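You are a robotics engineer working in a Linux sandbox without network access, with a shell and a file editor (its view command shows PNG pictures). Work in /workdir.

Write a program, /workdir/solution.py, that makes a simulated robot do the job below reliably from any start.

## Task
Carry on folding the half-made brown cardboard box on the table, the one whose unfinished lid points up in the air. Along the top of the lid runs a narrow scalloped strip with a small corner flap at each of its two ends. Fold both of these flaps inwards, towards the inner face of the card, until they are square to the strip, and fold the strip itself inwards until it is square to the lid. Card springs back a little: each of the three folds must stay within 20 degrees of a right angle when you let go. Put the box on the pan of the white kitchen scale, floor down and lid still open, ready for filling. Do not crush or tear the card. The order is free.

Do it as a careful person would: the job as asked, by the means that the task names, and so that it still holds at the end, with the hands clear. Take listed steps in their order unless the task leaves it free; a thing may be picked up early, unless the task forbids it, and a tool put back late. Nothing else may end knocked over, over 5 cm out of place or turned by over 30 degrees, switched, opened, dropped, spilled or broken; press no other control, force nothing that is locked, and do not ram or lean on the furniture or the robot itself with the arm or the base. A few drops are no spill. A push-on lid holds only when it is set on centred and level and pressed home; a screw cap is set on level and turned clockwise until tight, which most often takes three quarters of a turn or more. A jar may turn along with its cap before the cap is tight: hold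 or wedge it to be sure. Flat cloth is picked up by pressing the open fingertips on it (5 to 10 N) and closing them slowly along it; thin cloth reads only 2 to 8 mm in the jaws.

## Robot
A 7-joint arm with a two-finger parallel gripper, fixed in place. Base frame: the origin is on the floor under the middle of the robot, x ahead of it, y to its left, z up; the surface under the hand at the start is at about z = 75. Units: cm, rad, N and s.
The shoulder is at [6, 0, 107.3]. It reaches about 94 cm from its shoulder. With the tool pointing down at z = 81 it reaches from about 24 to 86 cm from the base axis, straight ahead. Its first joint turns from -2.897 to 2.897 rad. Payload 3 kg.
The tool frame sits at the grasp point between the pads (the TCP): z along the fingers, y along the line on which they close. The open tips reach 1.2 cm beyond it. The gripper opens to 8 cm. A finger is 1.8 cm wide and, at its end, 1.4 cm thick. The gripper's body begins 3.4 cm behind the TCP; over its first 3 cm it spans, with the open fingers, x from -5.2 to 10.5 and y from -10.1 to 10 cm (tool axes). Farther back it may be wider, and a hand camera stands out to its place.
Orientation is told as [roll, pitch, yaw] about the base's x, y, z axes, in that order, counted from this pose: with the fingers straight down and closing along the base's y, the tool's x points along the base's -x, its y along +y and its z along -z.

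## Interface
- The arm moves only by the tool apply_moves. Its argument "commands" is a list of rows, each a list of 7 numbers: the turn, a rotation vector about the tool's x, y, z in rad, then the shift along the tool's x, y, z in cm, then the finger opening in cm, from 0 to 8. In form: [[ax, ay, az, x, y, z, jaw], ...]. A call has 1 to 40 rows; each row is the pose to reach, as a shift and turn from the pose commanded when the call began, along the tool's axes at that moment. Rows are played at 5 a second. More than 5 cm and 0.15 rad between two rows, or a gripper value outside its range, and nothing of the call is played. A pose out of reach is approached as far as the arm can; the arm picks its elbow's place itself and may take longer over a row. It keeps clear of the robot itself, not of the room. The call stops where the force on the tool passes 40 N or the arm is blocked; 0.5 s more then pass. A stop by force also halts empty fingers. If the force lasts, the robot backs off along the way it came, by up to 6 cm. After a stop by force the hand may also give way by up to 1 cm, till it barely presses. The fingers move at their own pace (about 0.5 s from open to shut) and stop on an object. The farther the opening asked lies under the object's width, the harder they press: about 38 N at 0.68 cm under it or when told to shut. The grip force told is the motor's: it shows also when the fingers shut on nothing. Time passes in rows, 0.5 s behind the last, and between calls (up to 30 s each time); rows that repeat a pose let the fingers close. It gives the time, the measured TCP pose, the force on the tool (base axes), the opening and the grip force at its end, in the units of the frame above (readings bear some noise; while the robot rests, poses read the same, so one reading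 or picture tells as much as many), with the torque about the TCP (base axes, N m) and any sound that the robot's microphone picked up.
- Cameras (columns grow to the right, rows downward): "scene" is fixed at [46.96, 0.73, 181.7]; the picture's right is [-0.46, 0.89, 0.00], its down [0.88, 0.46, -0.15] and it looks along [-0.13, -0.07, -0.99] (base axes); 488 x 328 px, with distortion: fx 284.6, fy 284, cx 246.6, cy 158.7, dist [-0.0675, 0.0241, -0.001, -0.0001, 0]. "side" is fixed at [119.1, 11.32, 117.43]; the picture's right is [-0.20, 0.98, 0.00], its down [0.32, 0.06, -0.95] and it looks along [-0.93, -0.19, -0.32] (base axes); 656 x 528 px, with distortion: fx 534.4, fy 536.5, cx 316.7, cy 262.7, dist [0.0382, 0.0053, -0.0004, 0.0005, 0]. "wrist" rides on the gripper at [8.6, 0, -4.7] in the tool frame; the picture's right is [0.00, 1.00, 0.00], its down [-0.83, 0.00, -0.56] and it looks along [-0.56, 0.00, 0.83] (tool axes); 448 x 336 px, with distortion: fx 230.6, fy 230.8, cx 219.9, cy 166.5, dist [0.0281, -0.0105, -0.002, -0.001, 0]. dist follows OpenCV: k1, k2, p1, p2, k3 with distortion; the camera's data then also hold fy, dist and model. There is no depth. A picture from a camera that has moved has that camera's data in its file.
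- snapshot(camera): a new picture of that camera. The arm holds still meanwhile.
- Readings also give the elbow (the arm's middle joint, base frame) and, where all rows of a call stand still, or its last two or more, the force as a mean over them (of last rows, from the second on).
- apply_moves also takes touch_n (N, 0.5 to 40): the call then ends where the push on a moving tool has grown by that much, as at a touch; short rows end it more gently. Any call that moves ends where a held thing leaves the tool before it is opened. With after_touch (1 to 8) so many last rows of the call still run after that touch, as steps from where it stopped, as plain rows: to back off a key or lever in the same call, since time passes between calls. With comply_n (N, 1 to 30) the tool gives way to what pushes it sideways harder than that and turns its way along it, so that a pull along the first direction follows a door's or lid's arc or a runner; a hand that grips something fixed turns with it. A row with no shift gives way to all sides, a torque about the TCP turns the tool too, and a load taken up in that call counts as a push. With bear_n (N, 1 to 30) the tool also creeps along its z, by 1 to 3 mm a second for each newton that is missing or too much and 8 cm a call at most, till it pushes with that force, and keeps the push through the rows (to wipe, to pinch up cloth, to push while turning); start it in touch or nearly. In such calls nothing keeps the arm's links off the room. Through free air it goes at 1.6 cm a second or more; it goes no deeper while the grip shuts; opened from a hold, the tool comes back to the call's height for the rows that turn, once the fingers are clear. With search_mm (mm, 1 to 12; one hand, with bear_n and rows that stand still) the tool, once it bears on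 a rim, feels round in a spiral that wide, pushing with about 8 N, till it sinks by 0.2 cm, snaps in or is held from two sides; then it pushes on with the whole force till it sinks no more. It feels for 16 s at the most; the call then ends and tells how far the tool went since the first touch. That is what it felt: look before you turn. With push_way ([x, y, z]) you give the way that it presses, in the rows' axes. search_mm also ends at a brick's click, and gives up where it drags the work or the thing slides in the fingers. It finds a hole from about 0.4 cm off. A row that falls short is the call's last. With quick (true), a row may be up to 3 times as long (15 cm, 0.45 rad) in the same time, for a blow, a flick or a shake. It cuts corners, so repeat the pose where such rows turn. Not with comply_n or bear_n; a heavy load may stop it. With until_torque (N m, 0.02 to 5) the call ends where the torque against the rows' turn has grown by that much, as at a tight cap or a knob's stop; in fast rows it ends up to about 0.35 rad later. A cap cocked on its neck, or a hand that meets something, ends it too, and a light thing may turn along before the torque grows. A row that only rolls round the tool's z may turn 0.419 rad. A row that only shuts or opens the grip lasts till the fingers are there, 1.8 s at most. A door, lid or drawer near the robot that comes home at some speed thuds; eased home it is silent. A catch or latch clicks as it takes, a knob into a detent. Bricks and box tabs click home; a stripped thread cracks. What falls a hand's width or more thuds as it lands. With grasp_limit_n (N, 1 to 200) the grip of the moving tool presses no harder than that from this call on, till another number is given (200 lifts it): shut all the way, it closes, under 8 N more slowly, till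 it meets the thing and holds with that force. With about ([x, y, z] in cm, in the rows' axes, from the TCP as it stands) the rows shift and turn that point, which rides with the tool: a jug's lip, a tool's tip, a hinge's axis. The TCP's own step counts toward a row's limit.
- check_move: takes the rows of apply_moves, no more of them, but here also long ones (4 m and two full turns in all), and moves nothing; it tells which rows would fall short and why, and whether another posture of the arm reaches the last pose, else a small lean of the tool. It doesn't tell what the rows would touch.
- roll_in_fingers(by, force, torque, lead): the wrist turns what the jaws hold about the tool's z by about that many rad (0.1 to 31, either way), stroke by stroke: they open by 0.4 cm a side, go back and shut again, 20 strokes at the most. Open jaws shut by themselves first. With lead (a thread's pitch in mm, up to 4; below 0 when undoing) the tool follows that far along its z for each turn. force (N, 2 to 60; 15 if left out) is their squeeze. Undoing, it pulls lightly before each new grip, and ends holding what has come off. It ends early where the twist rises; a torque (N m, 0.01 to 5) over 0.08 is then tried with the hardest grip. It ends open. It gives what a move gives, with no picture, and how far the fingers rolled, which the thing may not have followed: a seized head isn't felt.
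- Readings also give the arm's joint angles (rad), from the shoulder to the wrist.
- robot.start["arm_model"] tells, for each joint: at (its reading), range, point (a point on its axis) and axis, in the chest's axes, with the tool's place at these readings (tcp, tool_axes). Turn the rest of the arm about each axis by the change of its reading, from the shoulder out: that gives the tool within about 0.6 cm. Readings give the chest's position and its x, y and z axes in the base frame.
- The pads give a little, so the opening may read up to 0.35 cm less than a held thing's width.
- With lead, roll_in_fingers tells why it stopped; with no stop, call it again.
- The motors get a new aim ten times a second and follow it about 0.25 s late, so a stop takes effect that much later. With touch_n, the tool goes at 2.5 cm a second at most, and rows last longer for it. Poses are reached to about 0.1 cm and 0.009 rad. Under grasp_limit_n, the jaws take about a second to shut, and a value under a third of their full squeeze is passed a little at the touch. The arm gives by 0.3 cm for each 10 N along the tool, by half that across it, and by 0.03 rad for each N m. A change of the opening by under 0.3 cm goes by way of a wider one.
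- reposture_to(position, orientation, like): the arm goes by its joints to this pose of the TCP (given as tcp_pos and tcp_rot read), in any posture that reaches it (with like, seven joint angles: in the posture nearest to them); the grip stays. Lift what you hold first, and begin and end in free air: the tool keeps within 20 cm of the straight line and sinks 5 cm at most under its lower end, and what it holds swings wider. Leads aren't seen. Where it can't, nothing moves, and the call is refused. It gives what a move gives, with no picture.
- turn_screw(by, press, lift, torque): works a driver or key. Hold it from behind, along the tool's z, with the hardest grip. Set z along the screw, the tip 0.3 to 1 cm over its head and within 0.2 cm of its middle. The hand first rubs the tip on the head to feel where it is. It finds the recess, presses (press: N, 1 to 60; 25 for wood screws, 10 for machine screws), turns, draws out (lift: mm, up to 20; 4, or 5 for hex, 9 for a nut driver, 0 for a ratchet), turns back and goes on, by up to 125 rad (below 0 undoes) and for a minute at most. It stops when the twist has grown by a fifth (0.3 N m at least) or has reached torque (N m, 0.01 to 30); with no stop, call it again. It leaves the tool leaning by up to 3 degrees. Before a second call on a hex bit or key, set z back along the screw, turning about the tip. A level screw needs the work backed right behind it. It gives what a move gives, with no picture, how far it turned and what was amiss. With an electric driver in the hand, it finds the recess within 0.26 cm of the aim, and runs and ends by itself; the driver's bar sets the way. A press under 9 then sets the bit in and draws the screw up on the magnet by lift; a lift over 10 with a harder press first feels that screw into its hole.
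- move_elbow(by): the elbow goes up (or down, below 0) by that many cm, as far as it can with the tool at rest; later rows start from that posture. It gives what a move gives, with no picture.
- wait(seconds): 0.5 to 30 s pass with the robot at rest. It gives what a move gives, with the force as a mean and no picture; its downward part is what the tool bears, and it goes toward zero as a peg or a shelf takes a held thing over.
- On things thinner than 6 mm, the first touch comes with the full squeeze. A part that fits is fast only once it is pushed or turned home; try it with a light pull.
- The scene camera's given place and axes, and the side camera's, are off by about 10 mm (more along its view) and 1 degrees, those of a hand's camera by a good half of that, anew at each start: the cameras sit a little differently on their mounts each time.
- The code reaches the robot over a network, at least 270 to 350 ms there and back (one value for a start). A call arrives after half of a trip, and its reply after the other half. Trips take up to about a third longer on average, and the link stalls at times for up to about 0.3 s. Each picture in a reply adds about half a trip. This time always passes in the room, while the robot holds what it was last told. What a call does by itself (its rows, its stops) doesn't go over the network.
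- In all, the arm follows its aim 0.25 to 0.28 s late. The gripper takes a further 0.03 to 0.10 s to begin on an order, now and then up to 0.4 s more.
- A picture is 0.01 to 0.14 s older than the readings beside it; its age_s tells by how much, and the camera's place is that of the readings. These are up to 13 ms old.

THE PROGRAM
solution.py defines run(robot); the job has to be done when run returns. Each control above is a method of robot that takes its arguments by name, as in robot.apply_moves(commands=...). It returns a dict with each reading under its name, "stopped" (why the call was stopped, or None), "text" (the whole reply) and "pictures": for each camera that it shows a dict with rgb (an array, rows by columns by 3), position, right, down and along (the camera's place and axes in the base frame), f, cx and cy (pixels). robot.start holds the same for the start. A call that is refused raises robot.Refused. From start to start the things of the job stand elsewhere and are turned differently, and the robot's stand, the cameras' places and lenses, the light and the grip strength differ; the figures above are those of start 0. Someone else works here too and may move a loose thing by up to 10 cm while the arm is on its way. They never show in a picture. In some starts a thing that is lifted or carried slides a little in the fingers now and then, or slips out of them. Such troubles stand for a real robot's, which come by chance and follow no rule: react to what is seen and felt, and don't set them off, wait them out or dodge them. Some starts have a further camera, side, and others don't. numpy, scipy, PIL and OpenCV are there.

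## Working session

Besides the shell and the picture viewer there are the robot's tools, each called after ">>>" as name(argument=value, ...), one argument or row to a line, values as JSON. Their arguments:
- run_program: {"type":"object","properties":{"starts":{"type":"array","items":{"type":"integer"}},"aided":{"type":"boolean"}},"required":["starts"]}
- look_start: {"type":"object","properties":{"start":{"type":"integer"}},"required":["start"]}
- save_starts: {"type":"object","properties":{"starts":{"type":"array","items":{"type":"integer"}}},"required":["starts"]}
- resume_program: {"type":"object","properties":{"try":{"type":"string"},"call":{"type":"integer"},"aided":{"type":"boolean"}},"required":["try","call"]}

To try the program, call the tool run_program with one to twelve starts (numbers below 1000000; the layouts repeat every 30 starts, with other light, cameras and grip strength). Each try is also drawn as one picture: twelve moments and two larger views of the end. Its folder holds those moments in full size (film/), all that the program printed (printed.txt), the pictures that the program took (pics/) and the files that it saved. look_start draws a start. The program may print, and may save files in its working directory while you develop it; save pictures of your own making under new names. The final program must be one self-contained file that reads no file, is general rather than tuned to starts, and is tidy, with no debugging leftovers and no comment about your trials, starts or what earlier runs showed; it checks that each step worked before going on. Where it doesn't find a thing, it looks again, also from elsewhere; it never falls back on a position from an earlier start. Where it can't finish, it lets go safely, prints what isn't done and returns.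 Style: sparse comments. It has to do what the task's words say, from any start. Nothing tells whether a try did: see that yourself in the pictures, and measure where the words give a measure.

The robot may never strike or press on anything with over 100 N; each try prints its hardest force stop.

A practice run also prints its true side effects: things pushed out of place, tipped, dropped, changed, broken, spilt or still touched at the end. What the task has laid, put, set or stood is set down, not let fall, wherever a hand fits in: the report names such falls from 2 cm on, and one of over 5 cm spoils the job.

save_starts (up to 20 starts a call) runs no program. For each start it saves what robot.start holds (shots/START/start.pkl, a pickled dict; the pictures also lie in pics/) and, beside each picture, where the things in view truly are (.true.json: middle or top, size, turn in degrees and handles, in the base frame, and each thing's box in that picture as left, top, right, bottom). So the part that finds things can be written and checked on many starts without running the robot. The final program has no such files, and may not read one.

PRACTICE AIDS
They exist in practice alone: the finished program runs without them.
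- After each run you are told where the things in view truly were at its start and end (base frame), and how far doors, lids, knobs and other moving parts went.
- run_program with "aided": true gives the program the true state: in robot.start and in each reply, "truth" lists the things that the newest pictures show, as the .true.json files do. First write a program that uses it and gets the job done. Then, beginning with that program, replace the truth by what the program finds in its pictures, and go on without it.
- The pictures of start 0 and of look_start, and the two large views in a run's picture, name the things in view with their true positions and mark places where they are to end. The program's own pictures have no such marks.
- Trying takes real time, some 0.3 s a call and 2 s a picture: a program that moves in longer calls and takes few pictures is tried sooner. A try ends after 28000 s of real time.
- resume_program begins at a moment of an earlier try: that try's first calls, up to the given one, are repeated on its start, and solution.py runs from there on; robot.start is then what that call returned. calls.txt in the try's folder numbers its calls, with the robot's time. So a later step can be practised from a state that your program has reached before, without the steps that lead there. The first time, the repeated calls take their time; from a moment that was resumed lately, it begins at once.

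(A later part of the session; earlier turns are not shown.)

```bash
cd /workdir/dev && cat 45_plan.py 50_job.py
```

```text
# ---------------------------------------------------------------- paths of the hand

SQUARE = deg(90)
SPRING_BACK = deg(13)
LID_GIVE = deg(4)
PRESSED = deg([-8.5, 16, 91])
FOLDED = deg([-12, 13, 84])
HAND_HALF = 10.1
CARRY_HEIGHT, CARRY_TILT = TABLE + 3.0, deg(13)


def leaning_out(place, lean):
    """The way down, leant away from the shoulder for more reach."""
    return np.sin(lean) * level(bearing(place - SHOULDER)) - np.cos(lean) * UP


def view_pose(centre, heading, out):
    """The wrist camera 40 cm above the centre and `out` cm aside; far away, the tool leans outwards."""
    way = centre - SHOULDER
    R = turn((bearing(way) + heading) * UP) @ TOOL_DOWN
    p = centre + (out - 8.6) * R[:, 0] + 35.3 * UP
    lean = turn(np.cross(level(bearing(way)), UP) * np.clip((np.hypot(*way[:2]) - 55) / 55, 0, 0.4))
    pivot = centre + 15 * UP
    return within_reach((pivot + lean @ (p - pivot), lean @ R))


def overhang(box):
    """How far the top of the lid leans out behind the box."""
    return (panel_frames(box)["back"][0] - panel_frames(box)["strip"][0]) @ box_axes(box)[:, 0]


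def righting_paths(box):
    """From behind, ease the top of the lid forward with the shut fingers till it stands over the back wall."""
    def pose(share, flip, lean, back=0.0, lift=0.0):
        origin, across, along = panel_frames(changed(box, WALL, box[WALL] + share * swing))["strip"]
        # The hand's body has to clear an upright strip; a sloping one would turn the push downwards.
        rise = np.clip(STRIP_WIDTH * across[2] - 3.6 + 9 * lean, -1.2, -0.5 if box[STRIP] > deg(40) else 2.0)
        tip = origin + rise * (across / across[2] if rise > 0 else UP) - (0.9 + back) * level(box[YAW])
        z = leaning_out(origin, lean)
        return tip - 1.2 * z + lift * UP, tool_axes(z, flip * along)

    swing = np.arcsin(np.clip((overhang(box) - 0.6) / (HEIGHT + LID_LENGTH), 0, 1))
    return [[pose(0, flip, lean, 2.5, 6), pose(0, flip, lean, 2.5), pose(0, flip, lean, 0.6)]
            + [pose(share, flip, lean) for share in np.linspace(0, 1, 20)]
            + [pose(1, flip, lean, back) for back in np.linspace(0.4, 2.4, 6)]
            for lean in (0, 0.15) for flip in (1, -1)]


def raising_paths(box):
    """Pinch the strip of a fallen lid and draw it up round the foot of its wall.

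    The light box slides on the way, so a level pull follows, till the wall is sure to stand.
    """
    def pose(share, flip, lean):
        angles = (1 - share) * box[WALL:STRIP] + share * deg([-11, 0])
        origin, _, along = panel_frames(changed(box, [WALL, LID], angles))["strip"]
        across = np.sin(share * lean) * ahead + np.cos(share * lean) * UP
        return origin + 1.8 * across, tool_axes(-across, flip * np.cross(across, along))

    ahead = level(box[YAW])
    aside = 0.5 * STRIP_WIDTH * np.sin(box[WALL:FLAP_L].sum()) * ahead
    return [[shifted(pose(0, flip, lean), aside + lift * UP) for lift in (12, 0)]
            + [pose(share, flip, lean) for share in np.linspace(0.025, 1, 40)]
            + [shifted(pose(1, flip, lean), pull * ahead) for pull in np.linspace(0.6, 13, 20)]
            for lean in (0.75, 0.5) for flip in (1, -1)]


def flap_paths(box, side):
    """Come down along the crease, pinch the flap, and swing it past square and back."""
    def pose(angle, flip, slant, height, lift):
        origin, across, along = panel_frames(changed(box, FLAP[side], angle))["flap", side]
        z = np.sin(slant) * across - np.cos(slant) * along
        return origin + height * along + 2.9 * across + lift * UP, tool_axes(z, flip * np.cross(across, along))

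    start = box[FLAP[side]]
    beyond = SPRING_BACK * np.sign(SQUARE - start)
    angles = [start, *np.linspace(start, SQUARE + beyond, 28), *np.linspace(SQUARE + beyond, SQUARE, 4), SQUARE, SQUARE]
    # The slight lift keeps the lid taut, so that it does not buckle.
    lifts = [0.5] * 31 + [0.4, 0.25, 0.1, 0.0]
    return [[pose(start, flip, slant, 7.5, 0), pose(start, flip, slant, 3.0, 0)]
            + [pose(angle, flip, slant, 3.0, lift) for angle, lift in zip(angles, lifts)]
            for slant in (0, 0.25, -0.25) for flip in (1, -1)]


def strip_paths(box):
    """Lay the shut fingertips on the strip's free edge and follow its arc down, as the lid bows forward.

    The last bit of the press gives the lid's crease a slight set, which balances the lid on its wall.
    """
    def pose(angles, flip, lean, lift=0.0):
        origin, across, along = panel_frames(changed(box, [WALL, LID, STRIP], angles))["strip"]
        tip, z = origin + STRIP_WIDTH * across - 0.25 * level(box[YAW]), leaning_out(origin, lean)
        # Closing along the crease, the fingers can't catch the edge in the groove between them.
        return tip - 1.2 * z + lift * UP, tool_axes(z, flip * along)

    start, square = box[WALL:FLAP_L], [box[WALL], box[LID] + LID_GIVE, PRESSED[2]]
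    end = PRESSED + max(square[1] - PRESSED[1], 0) * np.array([-0.64, 1, 0])
    stages = [*np.linspace(start, square, 18), *np.linspace(square, end, 5)]
    return [[pose(start, flip, lean, 5.0), pose(start, flip, lean, 0.7)] + [pose(angles, flip, lean) for angles in stages]
            for lean in (0, 0.15) for flip in (1, -1)]


def fold_paths(box, joint):
    return strip_paths(box) if joint == STRIP else flap_paths(box, 1 if joint == FLAP_R else -1)


def grip_height(box):
    """Low on the wall, to keep hold of a box that slides; but the wrist needs room above a raised strip."""
    return HEIGHT - (2.6 if box[STRIP] > deg(60) else 1.0)


def wall_grip(box, flip):
    """The hand's pose on the middle of the front wall."""
    ex, _, ez = box_axes(box).T
    return box[:3] + HALF_DEPTH * ex + grip_height(box) * ez, tool_axes(-ez, flip * ex)


def way_in(box, flip, spare=0.0, least=(0.0, 0.0)):
    """Down in front of the wall and onto it, leaning away from the strip as far as that overhangs."""
    (grip, axes), (ex, ey, ez) = wall_grip(box, flip), box_axes(box).T
    origin, across, _ = panel_frames(box)["strip"]
    far = (origin + STRIP_WIDTH * across - grip) @ ex + HAND_HALF + 2.8 + spare
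    near = min(far, 3.0)
    leant = turn(np.clip((far - 4.4) / 12, 0, 0.21) * ey) @ axes
    steps = np.maximum([(20.6, far), (4.6, far), (4.3, near), (0.2, near), (0.2, near), (0, 0)], least)
    return [(grip + up * ez + out * ex, R) for (up, out), R in zip(steps, [axes, leant, leant, leant, axes, axes])]


def way_out(box, flip, hand):
    """The way in backwards, from where the hand is; the lid may have come forward meanwhile."""
    out, _, up = (hand - wall_grip(box, flip)[0]) @ box_axes(box)
    return way_in(box, flip, 2.0, (up, out))[::-1]


def standing(box, place, yaw, tilt=0.0):
    """The box at that place, tipped forward on its front edge by `tilt`."""
    ahead = level(yaw)
    centre = place + HALF_DEPTH * ((1 - np.cos(tilt)) * ahead + np.sin(tilt) * UP)
    return changed(box, [X, Y, Z, YAW, ROLL, PITCH], [*centre, yaw, *(tilt * np.cross(UP, ahead))[:2]])


class Carry:
    """The way to the scale. The box goes tipped forward, so that a jolt does not throw its lid back.

    `first` is the share of the swing that is done on the spot, to bring the front wall nearer.
    """

    def __init__(self, box, goal, flip, swing, first):
        def held(way, height, turned, tilt):
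            place = [*(box[:2] + way * (goal[:2] - box[:2])), height]
            return wall_grip(standing(box, np.array(place), box[YAW] + turned * swing, tilt), flip)

        self.flip, self.entry = flip, way_in(box, flip)
        self.arrival = standing(box, np.array([*goal[:2], CARRY_HEIGHT]), goal[YAW], CARRY_TILT)
        free = 0.2 + (PAN if tipped(box) else box[Z])
        self.lift = [held(0, free, turned, 0) for turned in np.linspace(0, first, 1 + int(16 * first * abs(swing)))]
        self.lift += [held(0, free, first, tilt) for tilt in np.linspace(0, CARRY_TILT, 8)[1:]]
        self.across = [held(way, CARRY_HEIGHT, min(1, first + way / 0.7 * (1 - first)), CARRY_TILT)
                       for way in np.linspace(0, 1, 15)]
        self.path = self.entry + self.lift + self.across + way_out(goal, flip, wall_grip(goal, flip)[0])


def carries(box, scale, folds):
    """Ways to stand the box square on the scale, best first: the folds should stay in reach there."""
    options = []
    for quarter in range(4):
        goal = standing(box, pan_centre(scale), scale[2] + quarter * SQUARE)
        far_folds = sum(not any(feasible(path, 1.5) for path in fold_paths(goal, joint)) for joint in folds)
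        short = wrap(goal[YAW] - box[YAW])
        for swing, flip, first in product((short, short - np.copysign(2 * np.pi, short)), (-1, 1), (0, 0.5)):
            if abs(swing) < 4.4:
                # With flip 1 a knob on the arm's wrist points at the strip.
                cost = 10 * far_folds + 3 * (flip == 1) + quarter % 2 + abs(swing) / np.pi + 4 * first
                options.append((cost, Carry(box, goal, flip, swing, first)))
    return [carry for _, carry in sorted(options, key=lambda option: option[0])]


# ---------------------------------------------------------------- the job

FOLDS = FLAP_R, FLAP_L, STRIP
RAISING, RIGHTING, PLACING = "raising", "righting", "placing"
TASKS = {RAISING: "raising the lid, which has fallen back", FLAP_R: "folding the right corner flap square",
         FLAP_L: "folding the left corner flap square", STRIP: "folding the strip square",
         PLACING: "putting the box on the scale's pan"}
NEAR_SPREAD = np.array([2, 2, 0.05, 0.2, 0.005, 0.005, *deg([1, 1, 1.5, 2, 2, 1, 1])])
WORKSPACE = np.array([35.0, 0.0])


class NotFound(Exception):
    pass


class Job:
    def __init__(self, robot):
        self.robot, self.arm = robot, Arm(robot)
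        self.mount, self.mount_information = NO_ERROR, np.diag(MOUNT_SPREAD ** -2.0)
        self.box = self.scale = None
        self.views = []

    # ---- looking

    def view(self, camera="wrist"):
        picture = self.robot.snapshot(camera=camera)["pictures"][camera]
        return View(picture, self.arm.width if camera == "wrist" else None)

    def overviews(self, with_start):
        """One picture of the table after another, each with its camera's mount error."""
        if with_start:
            yield View(self.robot.start["pictures"]["scene"]), NO_ERROR
        for camera in ("scene", "side"):
            if camera in self.robot.start["pictures"]:
                yield self.view(camera), NO_ERROR
        for way in (-0.8, 0.0, 0.8):
            self.arm.travel(from_polar([32.0, way, TABLE + 48, 0, 0, 0]), jaw=8)
            yield self.view("scene"), NO_ERROR
            yield self.view(), self.mount

    def look_round(self, centre, out):
        poses = [view_pose(centre, heading, out) for heading in (-1.2, 0.8, 2.8)]
        views = []
        for pose in poses[::-1] if to_polar(self.arm.pose)[3] > HEADING_MID else poses:
            self.arm.travel(pose, jaw=8)
            views.append(self.view())
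        return views

    def box_guesses(self):
        known = self.box
        if known is not None:
            yield known
        shape = half_made(0, 0, 0) if known is None else changed(known, [Z, WALL], [TABLE, deg(-11)])
        for view, mount in self.overviews(known is None):
            found = [pair for option in ([shape] if known is None else [shape, fallen(shape)])
                     for pair in rough_boxes([view], mount, option, WORKSPACE, 90, 8) if pair[1] > 0.2]
            if found:
                yield max(found, key=lambda pair: pair[1])[0]

    def survey(self):
        """Measure the box afresh, from three sides. The first time also calibrates the camera."""
        first = self.box is None
        for guess in self.box_guesses():
            for _ in range(3):
                views = self.look_round(middle(guess), 14)
                box, mount, information = fit_box(views, guess, FLAT_SPREAD if first else LOOSE_SPREAD,
                                                  self.mount, self.mount_information)
                matches = [outline_match(view, box, mount) for view in views]
                if min(matches) > 0.62 and np.linalg.norm(middle(box) - middle(guess)) < 6:
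                    self.box, self.views = box, views
                    if first:
                        self.mount = mount
                        self.mount_information = np.linalg.inv(2 * np.linalg.inv(information)[13:, 13:])
                    return
                if max(matches) < 0.45:
                    break
                guess = box
        raise NotFound("the box can't be made out")

    def confirm_box(self):
        """Make sure, from where the hand is, that the box still stands as it was measured."""
        view = self.view()
        box, mount, _ = refine([view], self.box, NEAR_SPREAD, self.mount, self.mount_information, [20, 12, 7, 4], [])
        shift = np.linalg.norm(placed(box)[:, 0] - placed(self.box)[:, 0], axis=1).max()
        if shift > 0.9 or outline_match(view, box, mount, 5) < 0.45:
            raise Setback("the box is not where it was")

    def scale_in(self, views, guess):
        """The scale as the views show it near the guess, or None."""
        masks = [scale_mask(view, self.mount, self.box) for view in views]
        for scale, agreed in find_scales(views, self.mount, self.box, guess, 14, 5)[:1]:
            if agreed > max(0.47 * scale_match(views, masks, scale, self.mount)[1], 10):
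                return scale
        return None

    def scale_guesses(self):
        if self.scale is not None:
            yield self.scale
        for view, mount in self.overviews(self.scale is None):
            for scale, agreed in find_scales([view], mount, None, WORKSPACE, 75, 10)[:1]:
                if agreed > 21:
                    yield scale

    def locate_scale(self):
        for guess in self.scale_guesses():
            scale = self.scale_in(self.look_round(pan_centre(guess), 20), guess)
            if scale is not None:
                self.scale = scale
                return
            if guess is self.scale and self.box[Z] > TABLE + 0.6 and np.linalg.norm(self.box[:2] - guess[:2]) < 10:
                return  # The box stands on it and hides it.
        raise NotFound("the scale can't be made out")

    def scale_is_under(self, box):
        """Whether the end of the scale shows beside the held box, where it should."""
        views = [self.view()]
        masks = [scale_mask(views[0], self.mount, box)]
        agreed, seen = max(scale_match(views, masks, self.scale + [x, y, 0], self.mount)
                           for x in (-0.6, 0, 0.6) for y in (-0.6, 0, 0.6))
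        return seen < 5 or agreed > 0.35 * seen

    # ---- handling

    def approach(self, poses):
        if self.arm.follow(poses, step=1.5, touch=3.0):
            raise Setback("the hand met something on its way in")

    def pinch(self):
        self.arm.grip(0)
        if not self.arm.holding:
            raise Setback("the fingers shut on nothing")

    def let_go(self):
        arm = self.arm
        arm.grip(max(arm.jaw, 3))
        arm.follow([shifted(arm.pose, -5 * arm.pose[1][:, 2])], step=2)

    def raise_lid(self):
        arm = self.arm
        path = arm.choose(raising_paths(self.box), jaw=7)
        self.confirm_box()
        try:
            self.approach(path[1:2])
            self.pinch()
            self.box = changed(self.box, [WALL, LID, STRIP], deg([-11, 5, 35]))
            self.box[:3] += 6 * level(self.box[YAW])
            arm.follow(path[2:])
        finally:
            self.let_go()

    def right_lid(self):
        """The back wall is not locked: leaning back, it would fall over when the box is handled."""
        arm = self.arm
        path = arm.choose(righting_paths(self.box), jaw=0)
        self.confirm_box()
        try:
            self.approach(path[1:3])
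            arm.follow(path[3:])
        finally:
            arm.follow([shifted(arm.pose, 6 * UP)], step=1.5)

    def fold_flap(self, joint):
        arm = self.arm
        path = arm.choose(fold_paths(self.box, joint), jaw=5)
        self.confirm_box()
        try:
            self.approach(path[1:2])
            self.confirm_box()
            self.pinch()
            self.box = changed(self.box, joint, SQUARE)
            arm.follow(path[2:])
        finally:
            self.let_go()

    def fold_strip(self):
        arm = self.arm
        path = arm.choose(fold_paths(self.box, STRIP), jaw=0)
        self.confirm_box()
        try:
            self.box = changed(self.box, [WALL, LID, STRIP], FOLDED)
            arm.follow(path[1:], step=1.5)
        finally:
            arm.follow([shifted(arm.pose, 6 * UP)], step=1)

    def in_hand(self, flip):
        """Place, yaw and tilt of the box, as the hand's pose tells them."""
        p, R = self.arm.pose
        yaw = bearing(flip * R[:, 1])
        return p + grip_height(self.box) * R[:, 2] - HALF_DEPTH * level(yaw), yaw, np.arcsin(-R[:, 2] @ level(yaw))

    def set_down(self, height, flip):
        """Lower the box till its front edge touches, as it should at `height`, and ease it level."""
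        arm = self.arm
        for end, step in ((height + 1.0, 0.4), (TABLE - 0.4, 0.12)):
            drop = self.in_hand(flip)[0][2] - end
            if drop > 0 and arm.follow([shifted(arm.pose, -drop * UP)], step=step, touch=2.5):
                break
        place, yaw, tilt = self.in_hand(flip)
        arm.follow([wall_grip(standing(self.box, place + 0.2 * UP, yaw, angle), flip)
                    for angle in np.linspace(tilt, 0, 10)], touch=5.0)

    def release(self, height, flip):
        arm = self.arm
        try:
            if arm.holding:
                self.set_down(height, flip)
        finally:
            place, yaw, tilt = self.in_hand(flip)
            self.box, held = (standing(self.box, changed(place, Z, height), yaw, angle) for angle in (0, tilt))
            arm.grip(8)
            # A box that has slid hangs on the hand by its strip, till the hand sinks back.
            if place[2] > height + 0.8:
                arm.follow([wall_grip(held, flip)], step=0.4, touch=2.5)
            arm.follow(way_out(held, flip, arm.pose[0]), step=2)

    def carry_over(self, carry):
        """Lift the box and bring it over the scale; where that fails, take it back to where it stood."""
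        arm = self.arm
        width = arm.width
        arm.follow(carry.lift + carry.across[:1], step=0.5, swing=0.065)
        if arm.width < width - 0.025:
            raise Setback("the box slid in the fingers")
        touched = arm.follow(carry.across[1:], step=2, swing=0.05, touch=2.0)
        if touched or not self.scale_is_under(carry.arrival):
            reached = np.argmin([np.linalg.norm(arm.row(pose)[:6]) for pose in carry.across])
            arm.follow([shifted(pose, 0.5 * UP) for pose in carry.across[:reached][::-1]], step=2, swing=0.05, touch=6.0)
            raise Setback("the box met something on its way" if touched else "the scale is not where it was")

    def place(self):
        arm = self.arm
        self.locate_scale()
        options = carries(self.box, self.scale, {STRIP, *self.open_folds()})
        path = arm.choose([carry.path for carry in options], jaw=8)
        carry = next(carry for carry in options if carry.path is path)
        self.confirm_box()
        height = TABLE if tipped(self.box) else self.box[Z]
        try:
            self.approach(carry.entry[1:2])
            self.confirm_box()
            self.approach(carry.entry[2:])
            self.pinch()
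            self.carry_over(carry)
            height = PAN
        finally:
            if arm.jaw == 0:
                self.release(height, carry.flip)
            else:
                arm.follow(way_out(self.box, carry.flip, arm.pose[0]), step=2)

    # ---- the order of work

    def on_pan(self):
        box = self.box
        if self.scale is None or abs(box[Z] - PAN) > 0.7 or tipped(box):
            return False
        scale = self.scale_in(self.views, self.scale)
        self.scale = self.scale if scale is None else scale
        return np.linalg.norm(box[:2] - self.scale[:2]) < 2.5

    def open_folds(self):
        """Flaps are best put right before the strip comes down."""
        strip_down = self.box[STRIP] > deg(60)
        limits = {joint: deg(16 if strip_down else 9) for joint in FOLDS} | {STRIP: deg(12)}
        return [joint for joint in FOLDS if abs(self.box[joint] - SQUARE) > limits[joint]]

    def open_steps(self):
        if self.box[WALL] < deg(-45):
            return [RAISING]
        if tipped(self.box):
            return [PLACING] + self.open_folds()
        steps = self.open_folds() + [PLACING] * (not self.on_pan())
        folded = changed(self.box, [WALL, LID, STRIP], FOLDED)
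        if not any(feasible(way_in(folded, flip), 1.0) for flip in (1, -1)):
            steps.sort(key=lambda step: step == STRIP)  # The folded strip would bar the way to the front wall.
        return [RIGHTING] * int(overhang(self.box) > (2.0 if steps == [PLACING] else 2.9)) + steps

    def work(self):
        """Look, do the next open step, and look again. Returns the steps that are not done."""
        actions = {RAISING: self.raise_lid, RIGHTING: self.right_lid, FLAP_R: lambda: self.fold_flap(FLAP_R),
                   FLAP_L: lambda: self.fold_flap(FLAP_L), STRIP: self.fold_strip, PLACING: self.place}
        tries, too_far = dict.fromkeys(actions, 0), set()
        steps = list(actions)
        for _ in range(24):
            try:
                self.survey()
                steps = self.open_steps()
                step = next((step for step in steps if tries[step] < 5 and step not in too_far), None)
                if step is None:
                    break
                tries[step] += 1
                actions[step]()
                if step == PLACING:
                    too_far.clear()
            except OutOfReach:
                too_far |= {step, STRIP} if step in FOLDS else {step}
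            except Setback as setback:
                print(f"Looking again, as {setback}.")
            except NotFound as trouble:
                print(f"Stopping, as {trouble}.")
                break
        return [step for step in steps if step != RIGHTING]


def run(robot):
    steps = Job(robot).work()
    for step in steps:
        print(f"Not done: {TASKS[step]}.")
    if not steps:
        print("Done: the three folds are square and the box stands on the scale.")
```

```bash
cd /workdir && ls -d tries/* 2>/dev/null | tail -8; ls; cat dev/mk.sh dev/dbg.py dev/expS.py
```

```text
dev
geo.py
pics
runs
shots
solution.py
start0
summ.py
#!/bin/bash
cd /workdir/dev
if [ "$1" = dbg ]; then cat [1-5][0-9]_*.py dbg.py > ../solution.py; else cat [1-5][0-9]_*.py > ../solution.py; fi
python3 -c "compile(open('/workdir/solution.py').read(),'s','exec')"; wc -l ../solution.py


import pickle, time, sys
np.set_printoptions(precision=2, suppress=True, linewidth=200)
class Rec:
    def __init__(s, robot):
        s.r = robot; s.start = robot.start; s.Refused = robot.Refused; s.T = {}; s.log = []; s.n = 0; s.last = None; s.o = robot.start; s.note(robot.start, 'start'); s.job = None
    def note(s, o, name):
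        for t in o.get('truth') or []: s.T[t['name']] = dict(t, n=s.n)
        if 't' in o: s.o = o
        if s.T:
            cur = np.array([*s.T.get('half-folded box', {}).get('centre', [0, 0, 0]), *s.T.get('kitchen scale pan', {}).get('top', [0, 0, 0])])
            if s.last is not None and np.abs(cur - s.last).max() > 1.5 and s.o.get('grip_width', 8) > 1: print('  # moved', s.n, name, 't', s.o.get('t'), s.last, '->', cur, 'tcp', s.o.get('tcp_pos'))
            s.last = cur
        for line in (o.get('text') or '').split('\n'):
            if any(w in line.lower() for w in ('sound', 'heard', 'crack', 'crush', 'thud')): print('  # text', s.n, line[:160])
        if name == 'apply_moves' and np.linalg.norm(o['wrist_force']) > 3.5: print('  # force', s.n, o['wrist_force'], o['wrist_torque'])
        if o.get('stopped') and 'as much as was asked' not in o['stopped']: print('  # stopped', s.n, 't', o.get('t'), o['stopped'], 'w', o.get('grip_width'))
        return o
    def __getattr__(s, n):
        def call(**k):
            s.n += 1
            o = s.note(getattr(s.r, n)(**k), n)
            if n == 'snapshot':
                j = s.job; fr = sys._getframe(2)
                s.log.append(dict(n=s.n, tag=fr.f_code.co_name + '<' + fr.f_back.f_code.co_name + '<' + fr.f_back.f_back.f_code.co_name, cam=k['camera'], pic=o['pictures'][k['camera']], pose=j.arm.pose, width=j.arm.width,
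                                  box=s.box(), scale=s.scale(), est=j.box, est_scale=j.scale, mount=j.mount, MI=j.mount_information))
            if n == 'check_move' and 'fall short' in o['text']: print('  # check', o['text'][:150])
            return o
        return call
    def scale(s):
        p = s.T.get('kitchen scale pan')
        return p and np.array([*p['top'][:2], deg(p['yaw'] - 90)])
    def box(s):
        T = s.T
        if 'half-folded box' not in T: return None
        b = T['half-folded box']; g = lambda n, d: T[n]['now'] if n in T else d
        return np.array([*b['centre'], deg(b['yaw']), 0, 0, *deg([g('back wall', 79.5) - 90, g('lid panel', 0), g('front lid skirt', 30), g('left lid corner flap', 10), g('right lid corner flap', 10), g('left lid skirt', 0), g('right lid skirt', 0)])])
def _show(b): return '%s yaw %.0f tilt %s ang %s' % (b[:3].round(1), np.degrees(wrap(b[3])), np.degrees(b[4:6]).round(0), np.degrees(b[6:11]).round(0))
def _hook(name, after):
    plain = getattr(Job, name)
    def f(self, *a):
        try: out = plain(self, *a)
        except Exception as e:
            after(self, a, e); raise
        after(self, a, out); return out
    setattr(Job, name, f)
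def _survey(j, a, out):
    if isinstance(out, Exception): return
    t = j.robot.box(); e = ''
    if t is not None: d = j.box - t; e = 'err %.1f %.0f' % (np.abs(d[:3]).max(), np.abs(np.degrees(d[8:11])).max())
    print('S', j.robot.n, *np.degrees(j.box[6:11]).round().astype(int), e, 'TIPPED' * int(tipped(j.box)), 'm %.2f' % min(outline_match(v, j.box, j.mount) for v in j.views))
_hook('survey', _survey)
_hook('pinch', lambda j, a, o: j.arm.width < .03 and print('  pinch', j.robot.n, j.arm.width))
_hook('locate_scale', lambda j, a, o: print('  scale', j.robot.n, None if j.scale is None or j.robot.scale() is None else np.linalg.norm((j.scale - j.robot.scale())[:2]).round(1)))
_hook('set_down', lambda j, a, o: print('  down', j.robot.n, j.arm.pose[0][2].round(2), 'flip', a[1], o))
_hook('scale_is_under', lambda j, a, o: print('  hover', j.robot.n, o, j.robot.T and (j.robot.T['half-folded box']['tilt'], j.robot.T['half-folded box']['foot_top_z']), j.robot.o['grip_width'], j.robot.o['finger_force']))
_plain_run = run
def run(robot):
    r = Rec(robot); init = Job.__init__
    def f(self, robot): init(self, robot); r.job = self
    Job.__init__ = f
    try: _plain_run(r)
    finally:
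        Job.__init__ = init
        pickle.dump(dict(start=dict(robot.start), log=r.log), open('rec.pkl', 'wb'))
_rec_init = Rec.__init__
def _init(s, robot):
    _rec_init(s, robot)
    if 'scene' not in (robot.start.get('pictures') or {}):
        o = s.note(robot.snapshot(camera='scene'), 's'); s.start = dict(robot.wait(seconds=.5), pictures=o['pictures'])
Rec.__init__ = _init

_follow = Arm.follow
def _f(arm, poses, step=4.0, swing=0.13, touch=None):
    if touch == 2.0 and SLIPS:
        left, opening = SLIPS.pop(0); r = arm.robot
        k = int(np.argmin([abs(np.linalg.norm(p[0] - poses[-1][0]) - left) for p in poses])) + 1
        if _follow(arm, poses[:k], step, swing, touch): return True
        w = arm.width
        r.apply_moves(commands=[[0,0,0,0,0,0,opening]])
        arm.read(r.apply_moves(commands=[[0,0,0,0,0,0,0]])); r.snapshot(camera='scene'); b = r.T['half-folded box']
        print('  slipped', r.n, w, arm.width, b['tilt'], b['foot_top_z'])
        if opening > 1: arm.holding = False; raise Setback('emulated loss')
        poses = poses[k:]
    return _follow(arm, poses, step, swing, touch)
Arm.follow = _f
_sd = Job.release
def _sd2(self, *a):
    try: _sd(self, *a)
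    finally:
        r = self.robot; r.snapshot(camera='side' if 'side' in r.start['pictures'] else 'scene'); r.snapshot(camera='wrist'); b = r.T['half-folded box']
        print('  left at', r.n, b['centre'], b['tilt'], np.degrees(r.box()[6:9]).round(), 'meant', self.box[:3])
        if b['centre'][2] > 79: raise NotFound('hooked')
Job.release = _sd2
```

```bash
cd /workdir/dev && cat 25_view.py 30_box.py 35_fit.py 40_scale.py
```

```text
# ---------------------------------------------------------------- pictures

class View:
    """A picture with its camera. A mount error is a shift and a turn in the camera's own axes."""

    def __init__(self, picture, jaw=None):
        self.origin = np.array(picture["position"], float)
        self.axes = np.column_stack([picture["right"], picture["down"], picture["along"]])
        self.focal = np.array([picture["f"], picture.get("fy", picture["f"])])
        self.centre = np.array([picture["cx"], picture["cy"]])
        self.dist = picture.get("dist", np.zeros(5))
        self.rgb = np.asarray(picture["rgb"], np.float32)
        self.free = np.ones(self.rgb.shape[:2], np.float32)
        if jaw is not None:
            rows, columns = np.indices(self.free.shape)
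            x, y = (columns - self.centre[0]) / self.focal[0], (rows - self.centre[1]) / self.focal[1]
            self.free[(y > 0.24) & (np.abs(x) > 0.05 * jaw - 0.08)] = 0
        self.free[:2] = self.free[-2:] = self.free[:, :2] = self.free[:, -2:] = 0

        # Redness tells card from table and scale in light and shade alike.
        soft = cv2.GaussianBlur(self.rgb, (0, 0), 0.8) + 6
        self.red, yellow = np.log(soft[..., 0] / soft[..., 1]), np.log(soft[..., 1] / soft[..., 2])
        self.light = cv2.GaussianBlur(self.rgb.mean(2), (0, 0), 0.5)
        self.glare = np.clip((soft[..., 0] - 250) / 8, 0, 1)
        plain = (self.red > -0.05) & (self.red < 0.24) & (self.light > 40) & (self.glare == 0)
        self.table_red = np.percentile(self.red[plain], 65) if plain.sum() > 500 else 0.12
        self.card = (np.clip((self.red - self.table_red - 0.05) / 0.08, 0, 1)
                     * np.clip((0.35 - self.red + yellow) / 0.15, 0, 1)).astype(np.float32)
        self.features = np.dstack([self.light / 60, np.minimum(self.red, 0.55) / 0.15]).astype(np.float32)
        self.tones = np.dstack([self.red / 0.08, np.log(soft.mean(2)) / 0.35]).astype(np.float32)

    def eye(self, mount):
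        return self.origin + self.axes @ mount[:3]

    def project(self, points, mount):
        q = (points - self.eye(mount)) @ (self.axes @ turn(mount[3:]))
        depth = np.maximum(q[..., 2], 0.5)
        x, y = np.clip(q[..., 0] / depth, -1.6, 1.6), np.clip(q[..., 1] / depth, -1.6, 1.6)
        k1, k2, p1, p2, k3 = self.dist
        r2 = x * x + y * y
        gain = 1 + r2 * (k1 + r2 * (k2 + r2 * k3))
        return self.centre + self.focal * np.stack([x * gain + 2 * p1 * x * y + p2 * (r2 + 2 * x * x),
                                                    y * gain + 2 * p2 * x * y + p1 * (r2 + 2 * y * y)], -1)


def sample(image, pixels):
    """Interpolated values at an array of pixels with two leading axes; 0 outside the picture."""
    return cv2.remap(image, pixels.astype(np.float32), None, cv2.INTER_LINEAR)


# ---------------------------------------------------------------- the box

X, Y, Z, YAW, ROLL, PITCH, WALL, LID, STRIP, FLAP_L, FLAP_R, SKIRT_L, SKIRT_R = range(13)
FLAP = {-1: FLAP_L, 1: FLAP_R}
SKIRT = {-1: SKIRT_L, 1: SKIRT_R}
HALF_DEPTH, HALF_WIDTH, HEIGHT = 6.0, 8.0, 7.0
BACK_HALF, LID_HALF, STRIP_HALF = 7.85, 8.35, 8.2
LID_LENGTH, STRIP_WIDTH = 12.3, 4.2


def half_made(x, y, yaw):
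    return np.array([x, y, TABLE, yaw, 0, 0, *deg([-10.5, 0, 30, 10, 10, 0, 0])])


def box_axes(box):
    return turn([box[ROLL], box[PITCH], 0]) @ turn(box[YAW] * UP)


def panel_frames(box):
    """For each panel an origin on its crease, the way across the crease and the way along it."""
    ex, ey, ez = box_axes(box).T
    frames = {"floor": (box[:3], ex, ey),
              "front": (box[:3] + HALF_DEPTH * ex, ez, ey)}
    origin, lean = box[:3] - HALF_DEPTH * ex, 0.0
    for name, joint, length in (("back", WALL, HEIGHT), ("lid", LID, LID_LENGTH), ("strip", STRIP, 0)):
        lean += box[joint]
        across = np.sin(lean) * ex + np.cos(lean) * ez
        frames[name] = origin, across, ey
        origin = origin + length * across
    for side in (-1, 1):
        frames["side", side] = box[:3] + side * HALF_WIDTH * ey, ez, ex
        for name, parent, half, angle in (("tab", "back", BACK_HALF, deg(93)),
                                          ("skirt", "lid", LID_HALF, box[SKIRT[side]]),
                                          ("flap", "strip", STRIP_HALF, box[FLAP[side]])):
            origin, along, _ = frames[parent]
            across = np.cos(angle) * side * ey + np.sin(angle) * np.cross(ey, along)
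            frames[name, side] = origin + side * half * ey, across, along
    return frames


def changed(box, joint, angle):
    box = box.copy()
    box[joint] = angle
    return box


def fallen(box):
    """The box with its back wall and lid lying flat behind it."""
    return changed(box, [WALL, LID], [deg(-88) - (box[Z] - TABLE) / (HEIGHT + LID_LENGTH), 0])


def tipped(box):
    return np.hypot(box[ROLL], box[PITCH]) > deg(4)


def middle(box):
    return np.array([*(box[:2] + panel_frames(box)["strip"][0][:2]) / 2, box[Z]])


def scallops(start, end, count):
    return [(4.0 + 0.45 * (1 - (2 * (t % 1) - 1) ** 2), start + (end - start) * t / count)
            for t in np.linspace(0, count, 6 * count + 1)]


def oblong(start, end, half):
    return [(start, -half), (end, -half), (end, half), (start, half)]


class Panel:
    """A flat piece of card with points along its outline; `plain` sides are no visible edges."""

    def __init__(self, name, outline, spacing, plain=(), weight=1.0):
        self.name, self.outline, self.weight = name, np.array(outline, float), weight
        points, ways = [], []
        for i, (a, b) in enumerate(zip(self.outline, np.roll(self.outline, -1, 0))):
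            n = max(1, round(np.linalg.norm(b - a) / spacing))
            if i not in [k % len(outline) for k in plain]:
                points += [a + (b - a) * (k + 0.5) / n for k in range(n)]
                ways += [unit(b - a)] * n
        self.points, self.ways = np.reshape(points, (-1, 2)), np.reshape(ways, (-1, 2))
        self.raster = np.zeros((300, 300), np.uint8)
        cv2.fillPoly(self.raster, [np.int32(np.round(self.outline * 10 + 150))], 1)


FLAP_OUTLINE = [(0, 0.1), (3.9, 0.15), (4.3, 0.7), (4.48, 1.6), (4.35, 2.6), (3.95, 3.5), (3.0, 4.05),
                (1.5, 4.25), (0, 4.0)]
PANELS = [Panel("floor", oblong(-HALF_DEPTH, HALF_DEPTH, HALF_WIDTH), 0.8, weight=0.6),
          Panel("front", oblong(0, HEIGHT, HALF_WIDTH), 0.7, plain=[3]),
          Panel("back", oblong(0, HEIGHT, BACK_HALF), 0.7, plain=[1, 3], weight=0.6),
          Panel("lid", oblong(0, LID_LENGTH, LID_HALF), 0.6, plain=[0, 2, 3]),
          Panel("strip", [(0, -STRIP_HALF), *scallops(-STRIP_HALF, STRIP_HALF, 5), (0, STRIP_HALF)], 0.5, plain=[-1])]
for _side in (-1, 1):
    PANELS += [Panel(("side", _side), oblong(0, HEIGHT, HALF_DEPTH), 0.7, plain=[2, 3]),
               Panel(("tab", _side), [(0, 0.2), (5.6, 0.2), (5.6, 3.8), (4.3, 3.8), (4.3, 6.9), (0, 6.9)], 0.7,
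                     plain=[0, 1, 2, 3, 5], weight=0.5),
               Panel(("skirt", _side), [(0, 0.1), *scallops(0.15, 12.15, 4), (0, 12.2)], 0.5, plain=[-1]),
               Panel(("flap", _side), FLAP_OUTLINE, 0.4, plain=[-1])]
OWNER = np.concatenate([[i] * len(panel.points) for i, panel in enumerate(PANELS)]).astype(int)
EDGE_POINTS = np.vstack([panel.points for panel in PANELS])
EDGE_WAYS = np.vstack([panel.ways for panel in PANELS])
EDGE_WEIGHT = np.array([panel.weight for panel in PANELS])[OWNER]


def placed(box):
    """Origin and the two axes of every panel, as one array."""
    frames = panel_frames(box)
    return np.array([frames[panel.name] for panel in PANELS])


def edge_points(frames, local=EDGE_POINTS):
    return frames[OWNER, 0] + np.einsum("ni,nij->nj", local, frames[OWNER, 1:])


def hidden(points, frames, eye):
    """Which points lie behind card as seen from the eye."""
    rays, behind = points - eye, np.zeros(len(points), bool)
    for panel, (origin, u, v) in zip(PANELS, frames):
        normal = np.cross(u, v)
        slope = rays @ normal
        t = ((origin - eye) @ normal) / np.where(np.abs(slope) < 1e-9, 1e-9, slope)
        cell = np.clip((eye - origin + t[:, None] * rays) @ np.array([u, v]).T * 10 + 150.5, 0, 299).astype(int)
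        behind |= (t > 0) & (t < 0.985) & (panel.raster[cell[:, 1], cell[:, 0]] > 0)
    return behind


def silhouette(view, frames, mount):
    mask = np.zeros(view.rgb.shape[:2], np.uint8)
    corners = [frame[0] + panel.outline @ frame[1:] for panel, frame in zip(PANELS, frames)]
    pixels = np.int32(view.project(np.vstack(corners), mount) * 16)
    for polygon in np.split(pixels, np.cumsum([len(c) for c in corners])[:-1]):
        cv2.fillPoly(mask, [polygon], 1, shift=4)
    return mask


# ---------------------------------------------------------------- finding the box

MOUNT_SPREAD = np.array([0.5, 0.5, 0.5, 0.009, 0.009, 0.009])
NO_ERROR = np.zeros(6)
FLAT_SPREAD = np.array([5, 5, 0.02, 0.5, 0.002, 0.002, *deg([6, 6, 6, 4, 4, 2, 2])])
LOOSE_SPREAD = np.array([5, 5, 1.0, 0.5, 0.1, 0.1, *FLAT_SPREAD[WALL:]])
USUAL_LEANS = deg([(-4, 3), (-11, 3), (-19, 3), (-27, 3), (-6, 14), (-13, 14), (-21, 17), (0, 20)])
AT_REST = [ROLL, PITCH, SKIRT_L, SKIRT_R]
TOP = np.array([panel.name == "strip" or panel.name[0] == "flap" for panel in PANELS])[OWNER]


def inner_points(box):
    """Points spread over the walls and the lid."""
    points = []
    for panel, frame in zip(PANELS, placed(box)):
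        if panel.name in ("front", "back", "lid", "strip") or panel.name[0] in ("side", "skirt"):
            low, high = panel.outline.min(0) + 0.8, panel.outline.max(0) - 0.8
            axes = [np.linspace(a, b, max(2, round((b - a) / 2.5) + 1)) for a, b in zip(low, high)]
            points.append(frame[0] + np.stack(np.meshgrid(*axes), -1).reshape(-1, 2) @ frame[1:])
    return np.vstack(points)


def overlap(views, box, mount):
    """Agreement of the box's silhouettes with the card in the pictures; 1 is all card."""
    frames, gain = placed(box), 0.0
    for view in views:
        inside = silhouette(view, frames, mount) > 0
        weight = 23.0 * (view.focal[0] / np.linalg.norm(frames[2, 0] + 8 * UP - view.origin)) ** 2 * 12
        gain += ((2 * view.card[inside] - 1 + view.glare[inside]).clip(max=1) @ view.free[inside]) / weight
    return gain / len(views)


def climb(score, start, steps, rounds=3):
    """Pattern search along the given steps, halving them each round."""
    best, top = start, score(start)
    for scale in 0.5 ** np.arange(rounds):
        for _ in range(8):
            before = top
            for step in steps:
                for trial in (best + scale * step, best - scale * step):
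                    value = score(trial)
                    if value > top:
                        best, top = trial, value
                        break
            if top == before:
                break
    return best, top


def peaks(scores, width, count):
    """The highest local peaks of scores over yaw, row and column."""
    tops = ndimage.maximum_filter(scores, (7, width, width), mode=("wrap", "nearest", "nearest"))
    found = np.argwhere((scores == tops) & (scores > 0))
    return found[np.argsort(-scores[tuple(found.T)])[:count]]


def rough_boxes(views, mount, shape, centre, radius, count):
    """Places, best first, where a box with the folds of `shape` fills the card seen in the views."""
    shape = np.array([0, 0, shape[Z], 0, 0, 0, *shape[WALL:]])
    points, cell = inner_points(shape), 1.25
    margin = 1 + int(np.linalg.norm(points[:, :2], axis=1).max() / cell)
    reach = int(radius / cell) + margin
    ticks = cell * np.arange(-reach, reach + 1)
    ground = np.stack([*np.meshgrid(centre[0] + ticks, centre[1] + ticks), np.zeros((len(ticks),) * 2)], -1)
    storey = np.round(points[:, 2] / cell).astype(int)
    volume = {}
    for k in set(storey):
        pixels = [view.project(ground + k * cell * UP, mount) for view in views]
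        volume[k] = sum(sample((view.card - 0.35) * view.free, p) for view, p in zip(views, pixels))
    size = len(ticks) - 2 * margin
    yaws = deg(np.arange(0, 360, 10))
    scores = np.zeros((len(yaws), size, size), np.float32)
    for layer, yaw in zip(scores, yaws):
        cells = np.round(points @ turn(yaw * UP).T / cell).astype(int) + margin
        for (i, j, _), k in zip(cells, storey):
            layer += volume[k][j:j + size, i:i + size]
    places = ground[margin:-margin, margin:-margin]
    distance = np.hypot(places[..., 0], places[..., 1])
    scores[:, (distance < 22) | (distance > 95)] = -np.inf
    steps = np.eye(13)[[X, Y, YAW]] * [[1.0], [1.0], [0.1]]
    found = [climb(lambda b: overlap(views, b, mount), np.array([*places[j, i, :2], shape[Z], yaws[k], *shape[ROLL:]]),
                   steps, 2) for k, j, i in peaks(scores, 5, count)]
    return sorted(found, key=lambda pair: -pair[1])


class Edges:
    """The box's visible edge points in one view, each with the nearest good edge in the picture."""

    def __init__(self, view, box, mount, reach, wanted=None):
        frames = placed(box)
        points = edge_points(frames)
        pixels = view.project(points, mount)
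        tangent = view.project(edge_points(frames, EDGE_POINTS + 0.1 * EDGE_WAYS), mount) - pixels
        tangent /= np.linalg.norm(tangent, axis=1, keepdims=True) + 1e-9
        normal = tangent[:, ::-1] * [1, -1]
        mask = silhouette(view, frames, mount).astype(np.float32)
        ahead, behind = sample(mask, np.stack([pixels + 2.2 * normal, pixels - 2.2 * normal])) > 0.5
        normal[ahead & ~behind] *= -1
        keep = (ahead | behind) & (sample(view.free, pixels[None])[0] > 0.99)
        keep &= ~hidden(points, frames, view.eye(mount)) & (True if wanted is None else wanted)
        self.view, self.index, self.reach = view, np.flatnonzero(keep), reach
        self.normal, self.outer = normal[keep], (ahead != behind)[keep]
        self.weight = EDGE_WEIGHT[keep] * np.where(self.outer, 1.0, 0.4)
        self.target, self.strength = pixels[keep], np.zeros(keep.sum())
        if not keep.any():
            return

        offsets = np.arange(-reach - 4, reach + 5.0)
        line = pixels[keep, None] + offsets[:, None] * self.normal[:, None]
        profile = sum(sample(view.features, line + k * tangent[keep, None]) for k in (-1, 0, 1)) / 3
        slope = np.linalg.norm(profile[:, 4:-2] - profile[:, 2:-4], axis=2)
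        left, middle, right = slope[:, :-2], slope[:, 1:-1], slope[:, 2:]
        red = profile[:, 1:, 1] + profile[:, :-1, 1]
        drop = (red[:, 1:-6] - red[:, 6:-1]) / 2
        inside = sample(view.card, line)[:, 2:-6]
        gate = np.where(self.outer[:, None], np.clip(np.abs(drop) / 0.6, 0, 1) * (0.2 + 0.8 * inside), 1)
        good = gate * middle / (middle + 0.4) * (middle >= left) * (middle >= right)
        good *= sample(view.free, line)[:, 4:-4]
        where = offsets[4:-4] + 0.5 * (left - right) / np.minimum(left - 2 * middle + right, -1e-6)
        near = good * np.exp(-0.5 * (offsets[4:-4] / (0.6 * reach)) ** 2)
        pick = np.arange(len(line)), near.argmax(1)
        self.strength = good[pick]
        self.offset = np.where(self.strength > 0, where[pick], 0)
        self.target = pixels[keep] + self.offset[:, None] * self.normal

    def residuals(self, points, mount):
        return np.sum((self.view.project(points[self.index], mount) - self.target) * self.normal, 1)

    def support(self):
        """From 0 to 1 for each point: how well an edge in the picture bears it out."""
        if not len(self.index):
            return self.strength
        return np.clip(self.strength / 0.5, 0, 1) * np.exp(-2 * (self.offset / self.reach) ** 2)


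def refine(views, box, spread, mount, mount_information, reaches, at_rest=AT_REST):
    """Fit the box and the camera's mount to the edges. Returns both, and their information matrix."""
    state = np.concatenate([box, mount])
    mean = changed(state, at_rest, 0)
    prior = np.zeros((19, 19))
    prior[:13, :13], prior[13:, 13:] = np.diag(spread ** -2.0), mount_information
    for reach in reaches:
        edges = [Edges(view, state[:13], state[13:], reach) for view in views]
        weight = np.concatenate([e.weight * e.strength for e in edges]) * 0.25

        def residuals(s):
            points = edge_points(placed(s[:13]))
            return np.concatenate([e.residuals(points, s[13:]) for e in edges])

        r = residuals(state)
        jacobian = np.column_stack([(residuals(state + d) - r) / 1e-4 for d in 1e-4 * np.eye(19)])
        step = np.zeros(19)
        for _ in range(5):
            w = weight / (1 + ((r + jacobian @ step) / max(0.7, 0.25 * reach)) ** 2)
            information = prior + jacobian.T @ (w[:, None] * jacobian)
            step = np.linalg.solve(information, prior @ (mean - state) - jacobian.T @ (w * r))
        state = state + step
    return state[:13], state[13:], information


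def outline_match(view, box, mount, reach=3):
    """Share of the box's silhouette that the picture bears out."""
    edges = Edges(view, box, mount, reach)
    return edges.support()[edges.outer].sum() / max(edges.outer.sum(), 25)


def evidence(views, box, mount, wanted=None):
    edges = [Edges(view, box, mount, 3, wanted) for view in views]
    return sum(e.weight @ (e.support() - 0.3) for e in edges) / len(views) + 250 * overlap(views, box, mount)


def leaned(box, wall, lid):
    """The box with its back wall and lid at these angles, moved so that the strip stays in place."""
    trial = changed(box, [ROLL, PITCH, WALL, LID, STRIP], [0, 0, wall, lid, box[WALL:FLAP_L].sum() - wall - lid])
    trial[:2] += (panel_frames(box)["strip"][0] - panel_frames(trial)["strip"][0])[:2]
    return trial


def perched(box, way):
    """The box tipped towards that side of it, with the other side up on the scale."""
    tilt = deg(12) * np.cross(UP, level(box[YAW] + way))
    return changed(box, [Z, ROLL, PITCH], [TABLE + 1.4, *tilt[:2]])


def merit(views, box, mount, expected, wanted=None):
    """Where the pictures hardly decide, a fold keeps the angle that it is expected to have."""
    surprise = np.minimum(np.abs(box - expected)[STRIP:SKIRT_L] / deg(10), 1).sum()
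    return evidence(views, box, mount, wanted) - 7 * surprise


def scan_folds(views, box, mount, expected):
    """Try the back wall at other angles, and each of the three folds over its whole range."""
    def best(trials, wanted=None):
        return max([box] + trials, key=lambda trial: merit(views, trial, mount, expected, wanted))

    box = best([leaned(box, box[WALL] + change, lid) for change in deg(np.arange(-36, 19, 3))
                for lid in (max(expected[LID], deg(10)), deg(2))])
    box = best([changed(box, [STRIP, FLAP_L, FLAP_R], [angle, *flaps]) for angle in deg(np.arange(0, 100, 6))
                for flaps in (expected[FLAP_L:SKIRT_L], deg([10, 10]), deg([90, 90]))], TOP)
    for joint, limit in ((FLAP_L, 130), (FLAP_R, 130), (STRIP, 100)):
        angles = [expected[joint], *deg(np.arange(-10, limit, 7))]
        box = best([changed(box, joint, angle) for angle in angles], TOP)
    return box


def fit_box(views, guess, spread, mount, mount_information):
    """The best fit of the box near the guess, whatever its folds and however it is turned."""
    def starts():
        yield [guess] + [changed(guess, [WALL, LID], lean) for lean in USUAL_LEANS]
        if spread is LOOSE_SPREAD:
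            yield [perched(changed(guess, [WALL, LID], lean), way)
                   for way in deg(np.arange(0, 360, 45)) for lean in deg([(-6, 8), (0, 20)])]
        yield [box for shape in (changed(guess, [WALL, LID], deg([-11, 8])), fallen(guess))
               for box, _ in rough_boxes(views, mount, shape, guess, 20, 3)]

    stiff = changed(spread, [STRIP, FLAP_L, FLAP_R], deg(0.5))
    fits = []
    for boxes in starts():
        coarse = [refine(views, box, stiff, mount, mount_information, [14, 10, 7, 5]) for box in boxes]
        for box, error, _ in sorted(coarse, key=lambda fit: -evidence(views, *fit[:2]))[:2]:
            for _ in range(3):
                before, box = box, scan_folds(views, box, error, guess)
                settled = np.abs(box - before)[WALL:].max() < deg(8)
                box, error, information = refine(views, box, spread, error, mount_information, [5, 3, 3, 3])
                if settled:
                    break
            fits.append((box, error, information))
            if min(outline_match(view, box, error) for view in views) > 0.75:
                return fits[-1]
    return max(fits, key=lambda fit: merit(views, *fit[:2], guess))


# ---------------------------------------------------------------- finding the scale

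# A scale is [x, y, yaw]: the middle of its pan and the way from there to its display.
PAN = TABLE + 1.8
REDNESS, BRIGHTNESS = range(2)


def scale_probes():
    """Pairs of points on and beside the scale; the second shows more of the tone than the first."""
    probes = []
    for x in np.linspace(-7.0, 10.6, 12):
        probes += [((x, 7.8 * s), (x, 9.2 * s), REDNESS, 1.0) for s in (-1, 1)]
    for y in np.linspace(-6.3, 6.3, 9):
        probes += [((12.1, y), (13.5, y), REDNESS, 1.0), ((-8.4, y), (-9.8, y), REDNESS, 1.0)]
    for y in (-2.3, -0.8, 0.8, 2.3):
        probes += [((10.0, y), (8.3, y), REDNESS, 1.0), ((10.6, y), (12.1, y), REDNESS, 1.0)]
    probes += [((10.3, 2.4 * s), (10.3, 3.7 * s), REDNESS, 1.0) for s in (-1, 1)]
    for way in ((1, 0), (0, 1), (-1, 0), (0, -1)):
        probes.append(((10.4, 5.5) + 0.45 * np.array(way), (10.4, 5.5) + 1.7 * np.array(way), BRIGHTNESS, 2.0))
    first, second, tone, weight = zip(*probes)
    return np.pad(np.array([first, second]), ((0, 0), (0, 0), (0, 1))), np.array(tone), np.array(weight)


PROBES, PROBE_TONE, PROBE_WEIGHT = scale_probes()


def pan_centre(scale):
    return np.array([scale[0], scale[1], PAN])


def scale_mask(view, mount, box):
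    """The pixels that can show the scale or the table round it."""
    usable = view.free * (view.light > 25) * (np.abs(view.red - view.table_red) < 0.3)
    if box is not None:
        usable *= 1 - cv2.dilate(silhouette(view, placed(box), mount), np.ones((5, 5), np.uint8))
    return usable.astype(np.float32)


def scale_match(views, masks, scale, mount):
    """The weight of the probes that bear the scale out, and of all those in sight, per view."""
    points = pan_centre(scale) + PROBES @ turn(scale[2] * UP).T
    agreed = seen = 0.0
    for view, mask in zip(views, masks):
        pixels = view.project(points, mount)
        first, second = sample(view.tones, pixels)[:, np.arange(len(PROBE_TONE)), PROBE_TONE]
        weight = PROBE_WEIGHT * sample(mask, pixels).min(0)
        agreed, seen = agreed + weight @ np.tanh(second - first), seen + weight.sum()
    return agreed / len(views), seen / len(views)


def find_scales(views, mount, box, centre, radius, count):
    """Places for the scale, best first, each with the weight of the probes that bear it out."""
    masks = [scale_mask(view, mount, box) for view in views]
    cell, margin = 0.4, 42
    size = 2 * int(radius / cell / 2) + 1
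    ticks = cell * (np.arange(2 * (size + margin) - 1) - size - margin + 1)
    ground = np.stack([*np.meshgrid(centre[0] + ticks, centre[1] + ticks), np.full((len(ticks),) * 2, PAN)], -1)
    yaws = deg(np.arange(0, 360, 6))
    scores = np.zeros((len(yaws), size, size), np.float32)
    for view, mask in zip(views, masks):
        pixels = view.project(ground, mount)
        tones = np.where(sample(mask, pixels) > 0.9, sample(view.tones, pixels).transpose(2, 0, 1), np.nan)
        for layer, yaw in zip(scores, yaws):
            cells = np.round(PROBES @ turn(yaw * UP).T / cell).astype(int) + margin
            for pair, tone, weight in zip(cells.transpose(1, 0, 2), PROBE_TONE, PROBE_WEIGHT):
                first, second = (tones[tone, j:j + 2 * size:2, i:i + 2 * size:2] for i, j, _ in pair)
                rise = second - first
                layer += np.where(rise == rise, weight * rise.clip(-1, 1), 0)
    found = [climb(lambda scale: scale_match(views, masks, scale, mount)[0],
                   np.array([*ground[margin + 2 * j, margin + 2 * i, :2], yaws[k]]), np.diag([0.6, 0.6, 0.04]))
             for k, j, i in peaks(scores, 7, count)]
    return sorted(found, key=lambda pair: -pair[1])
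```

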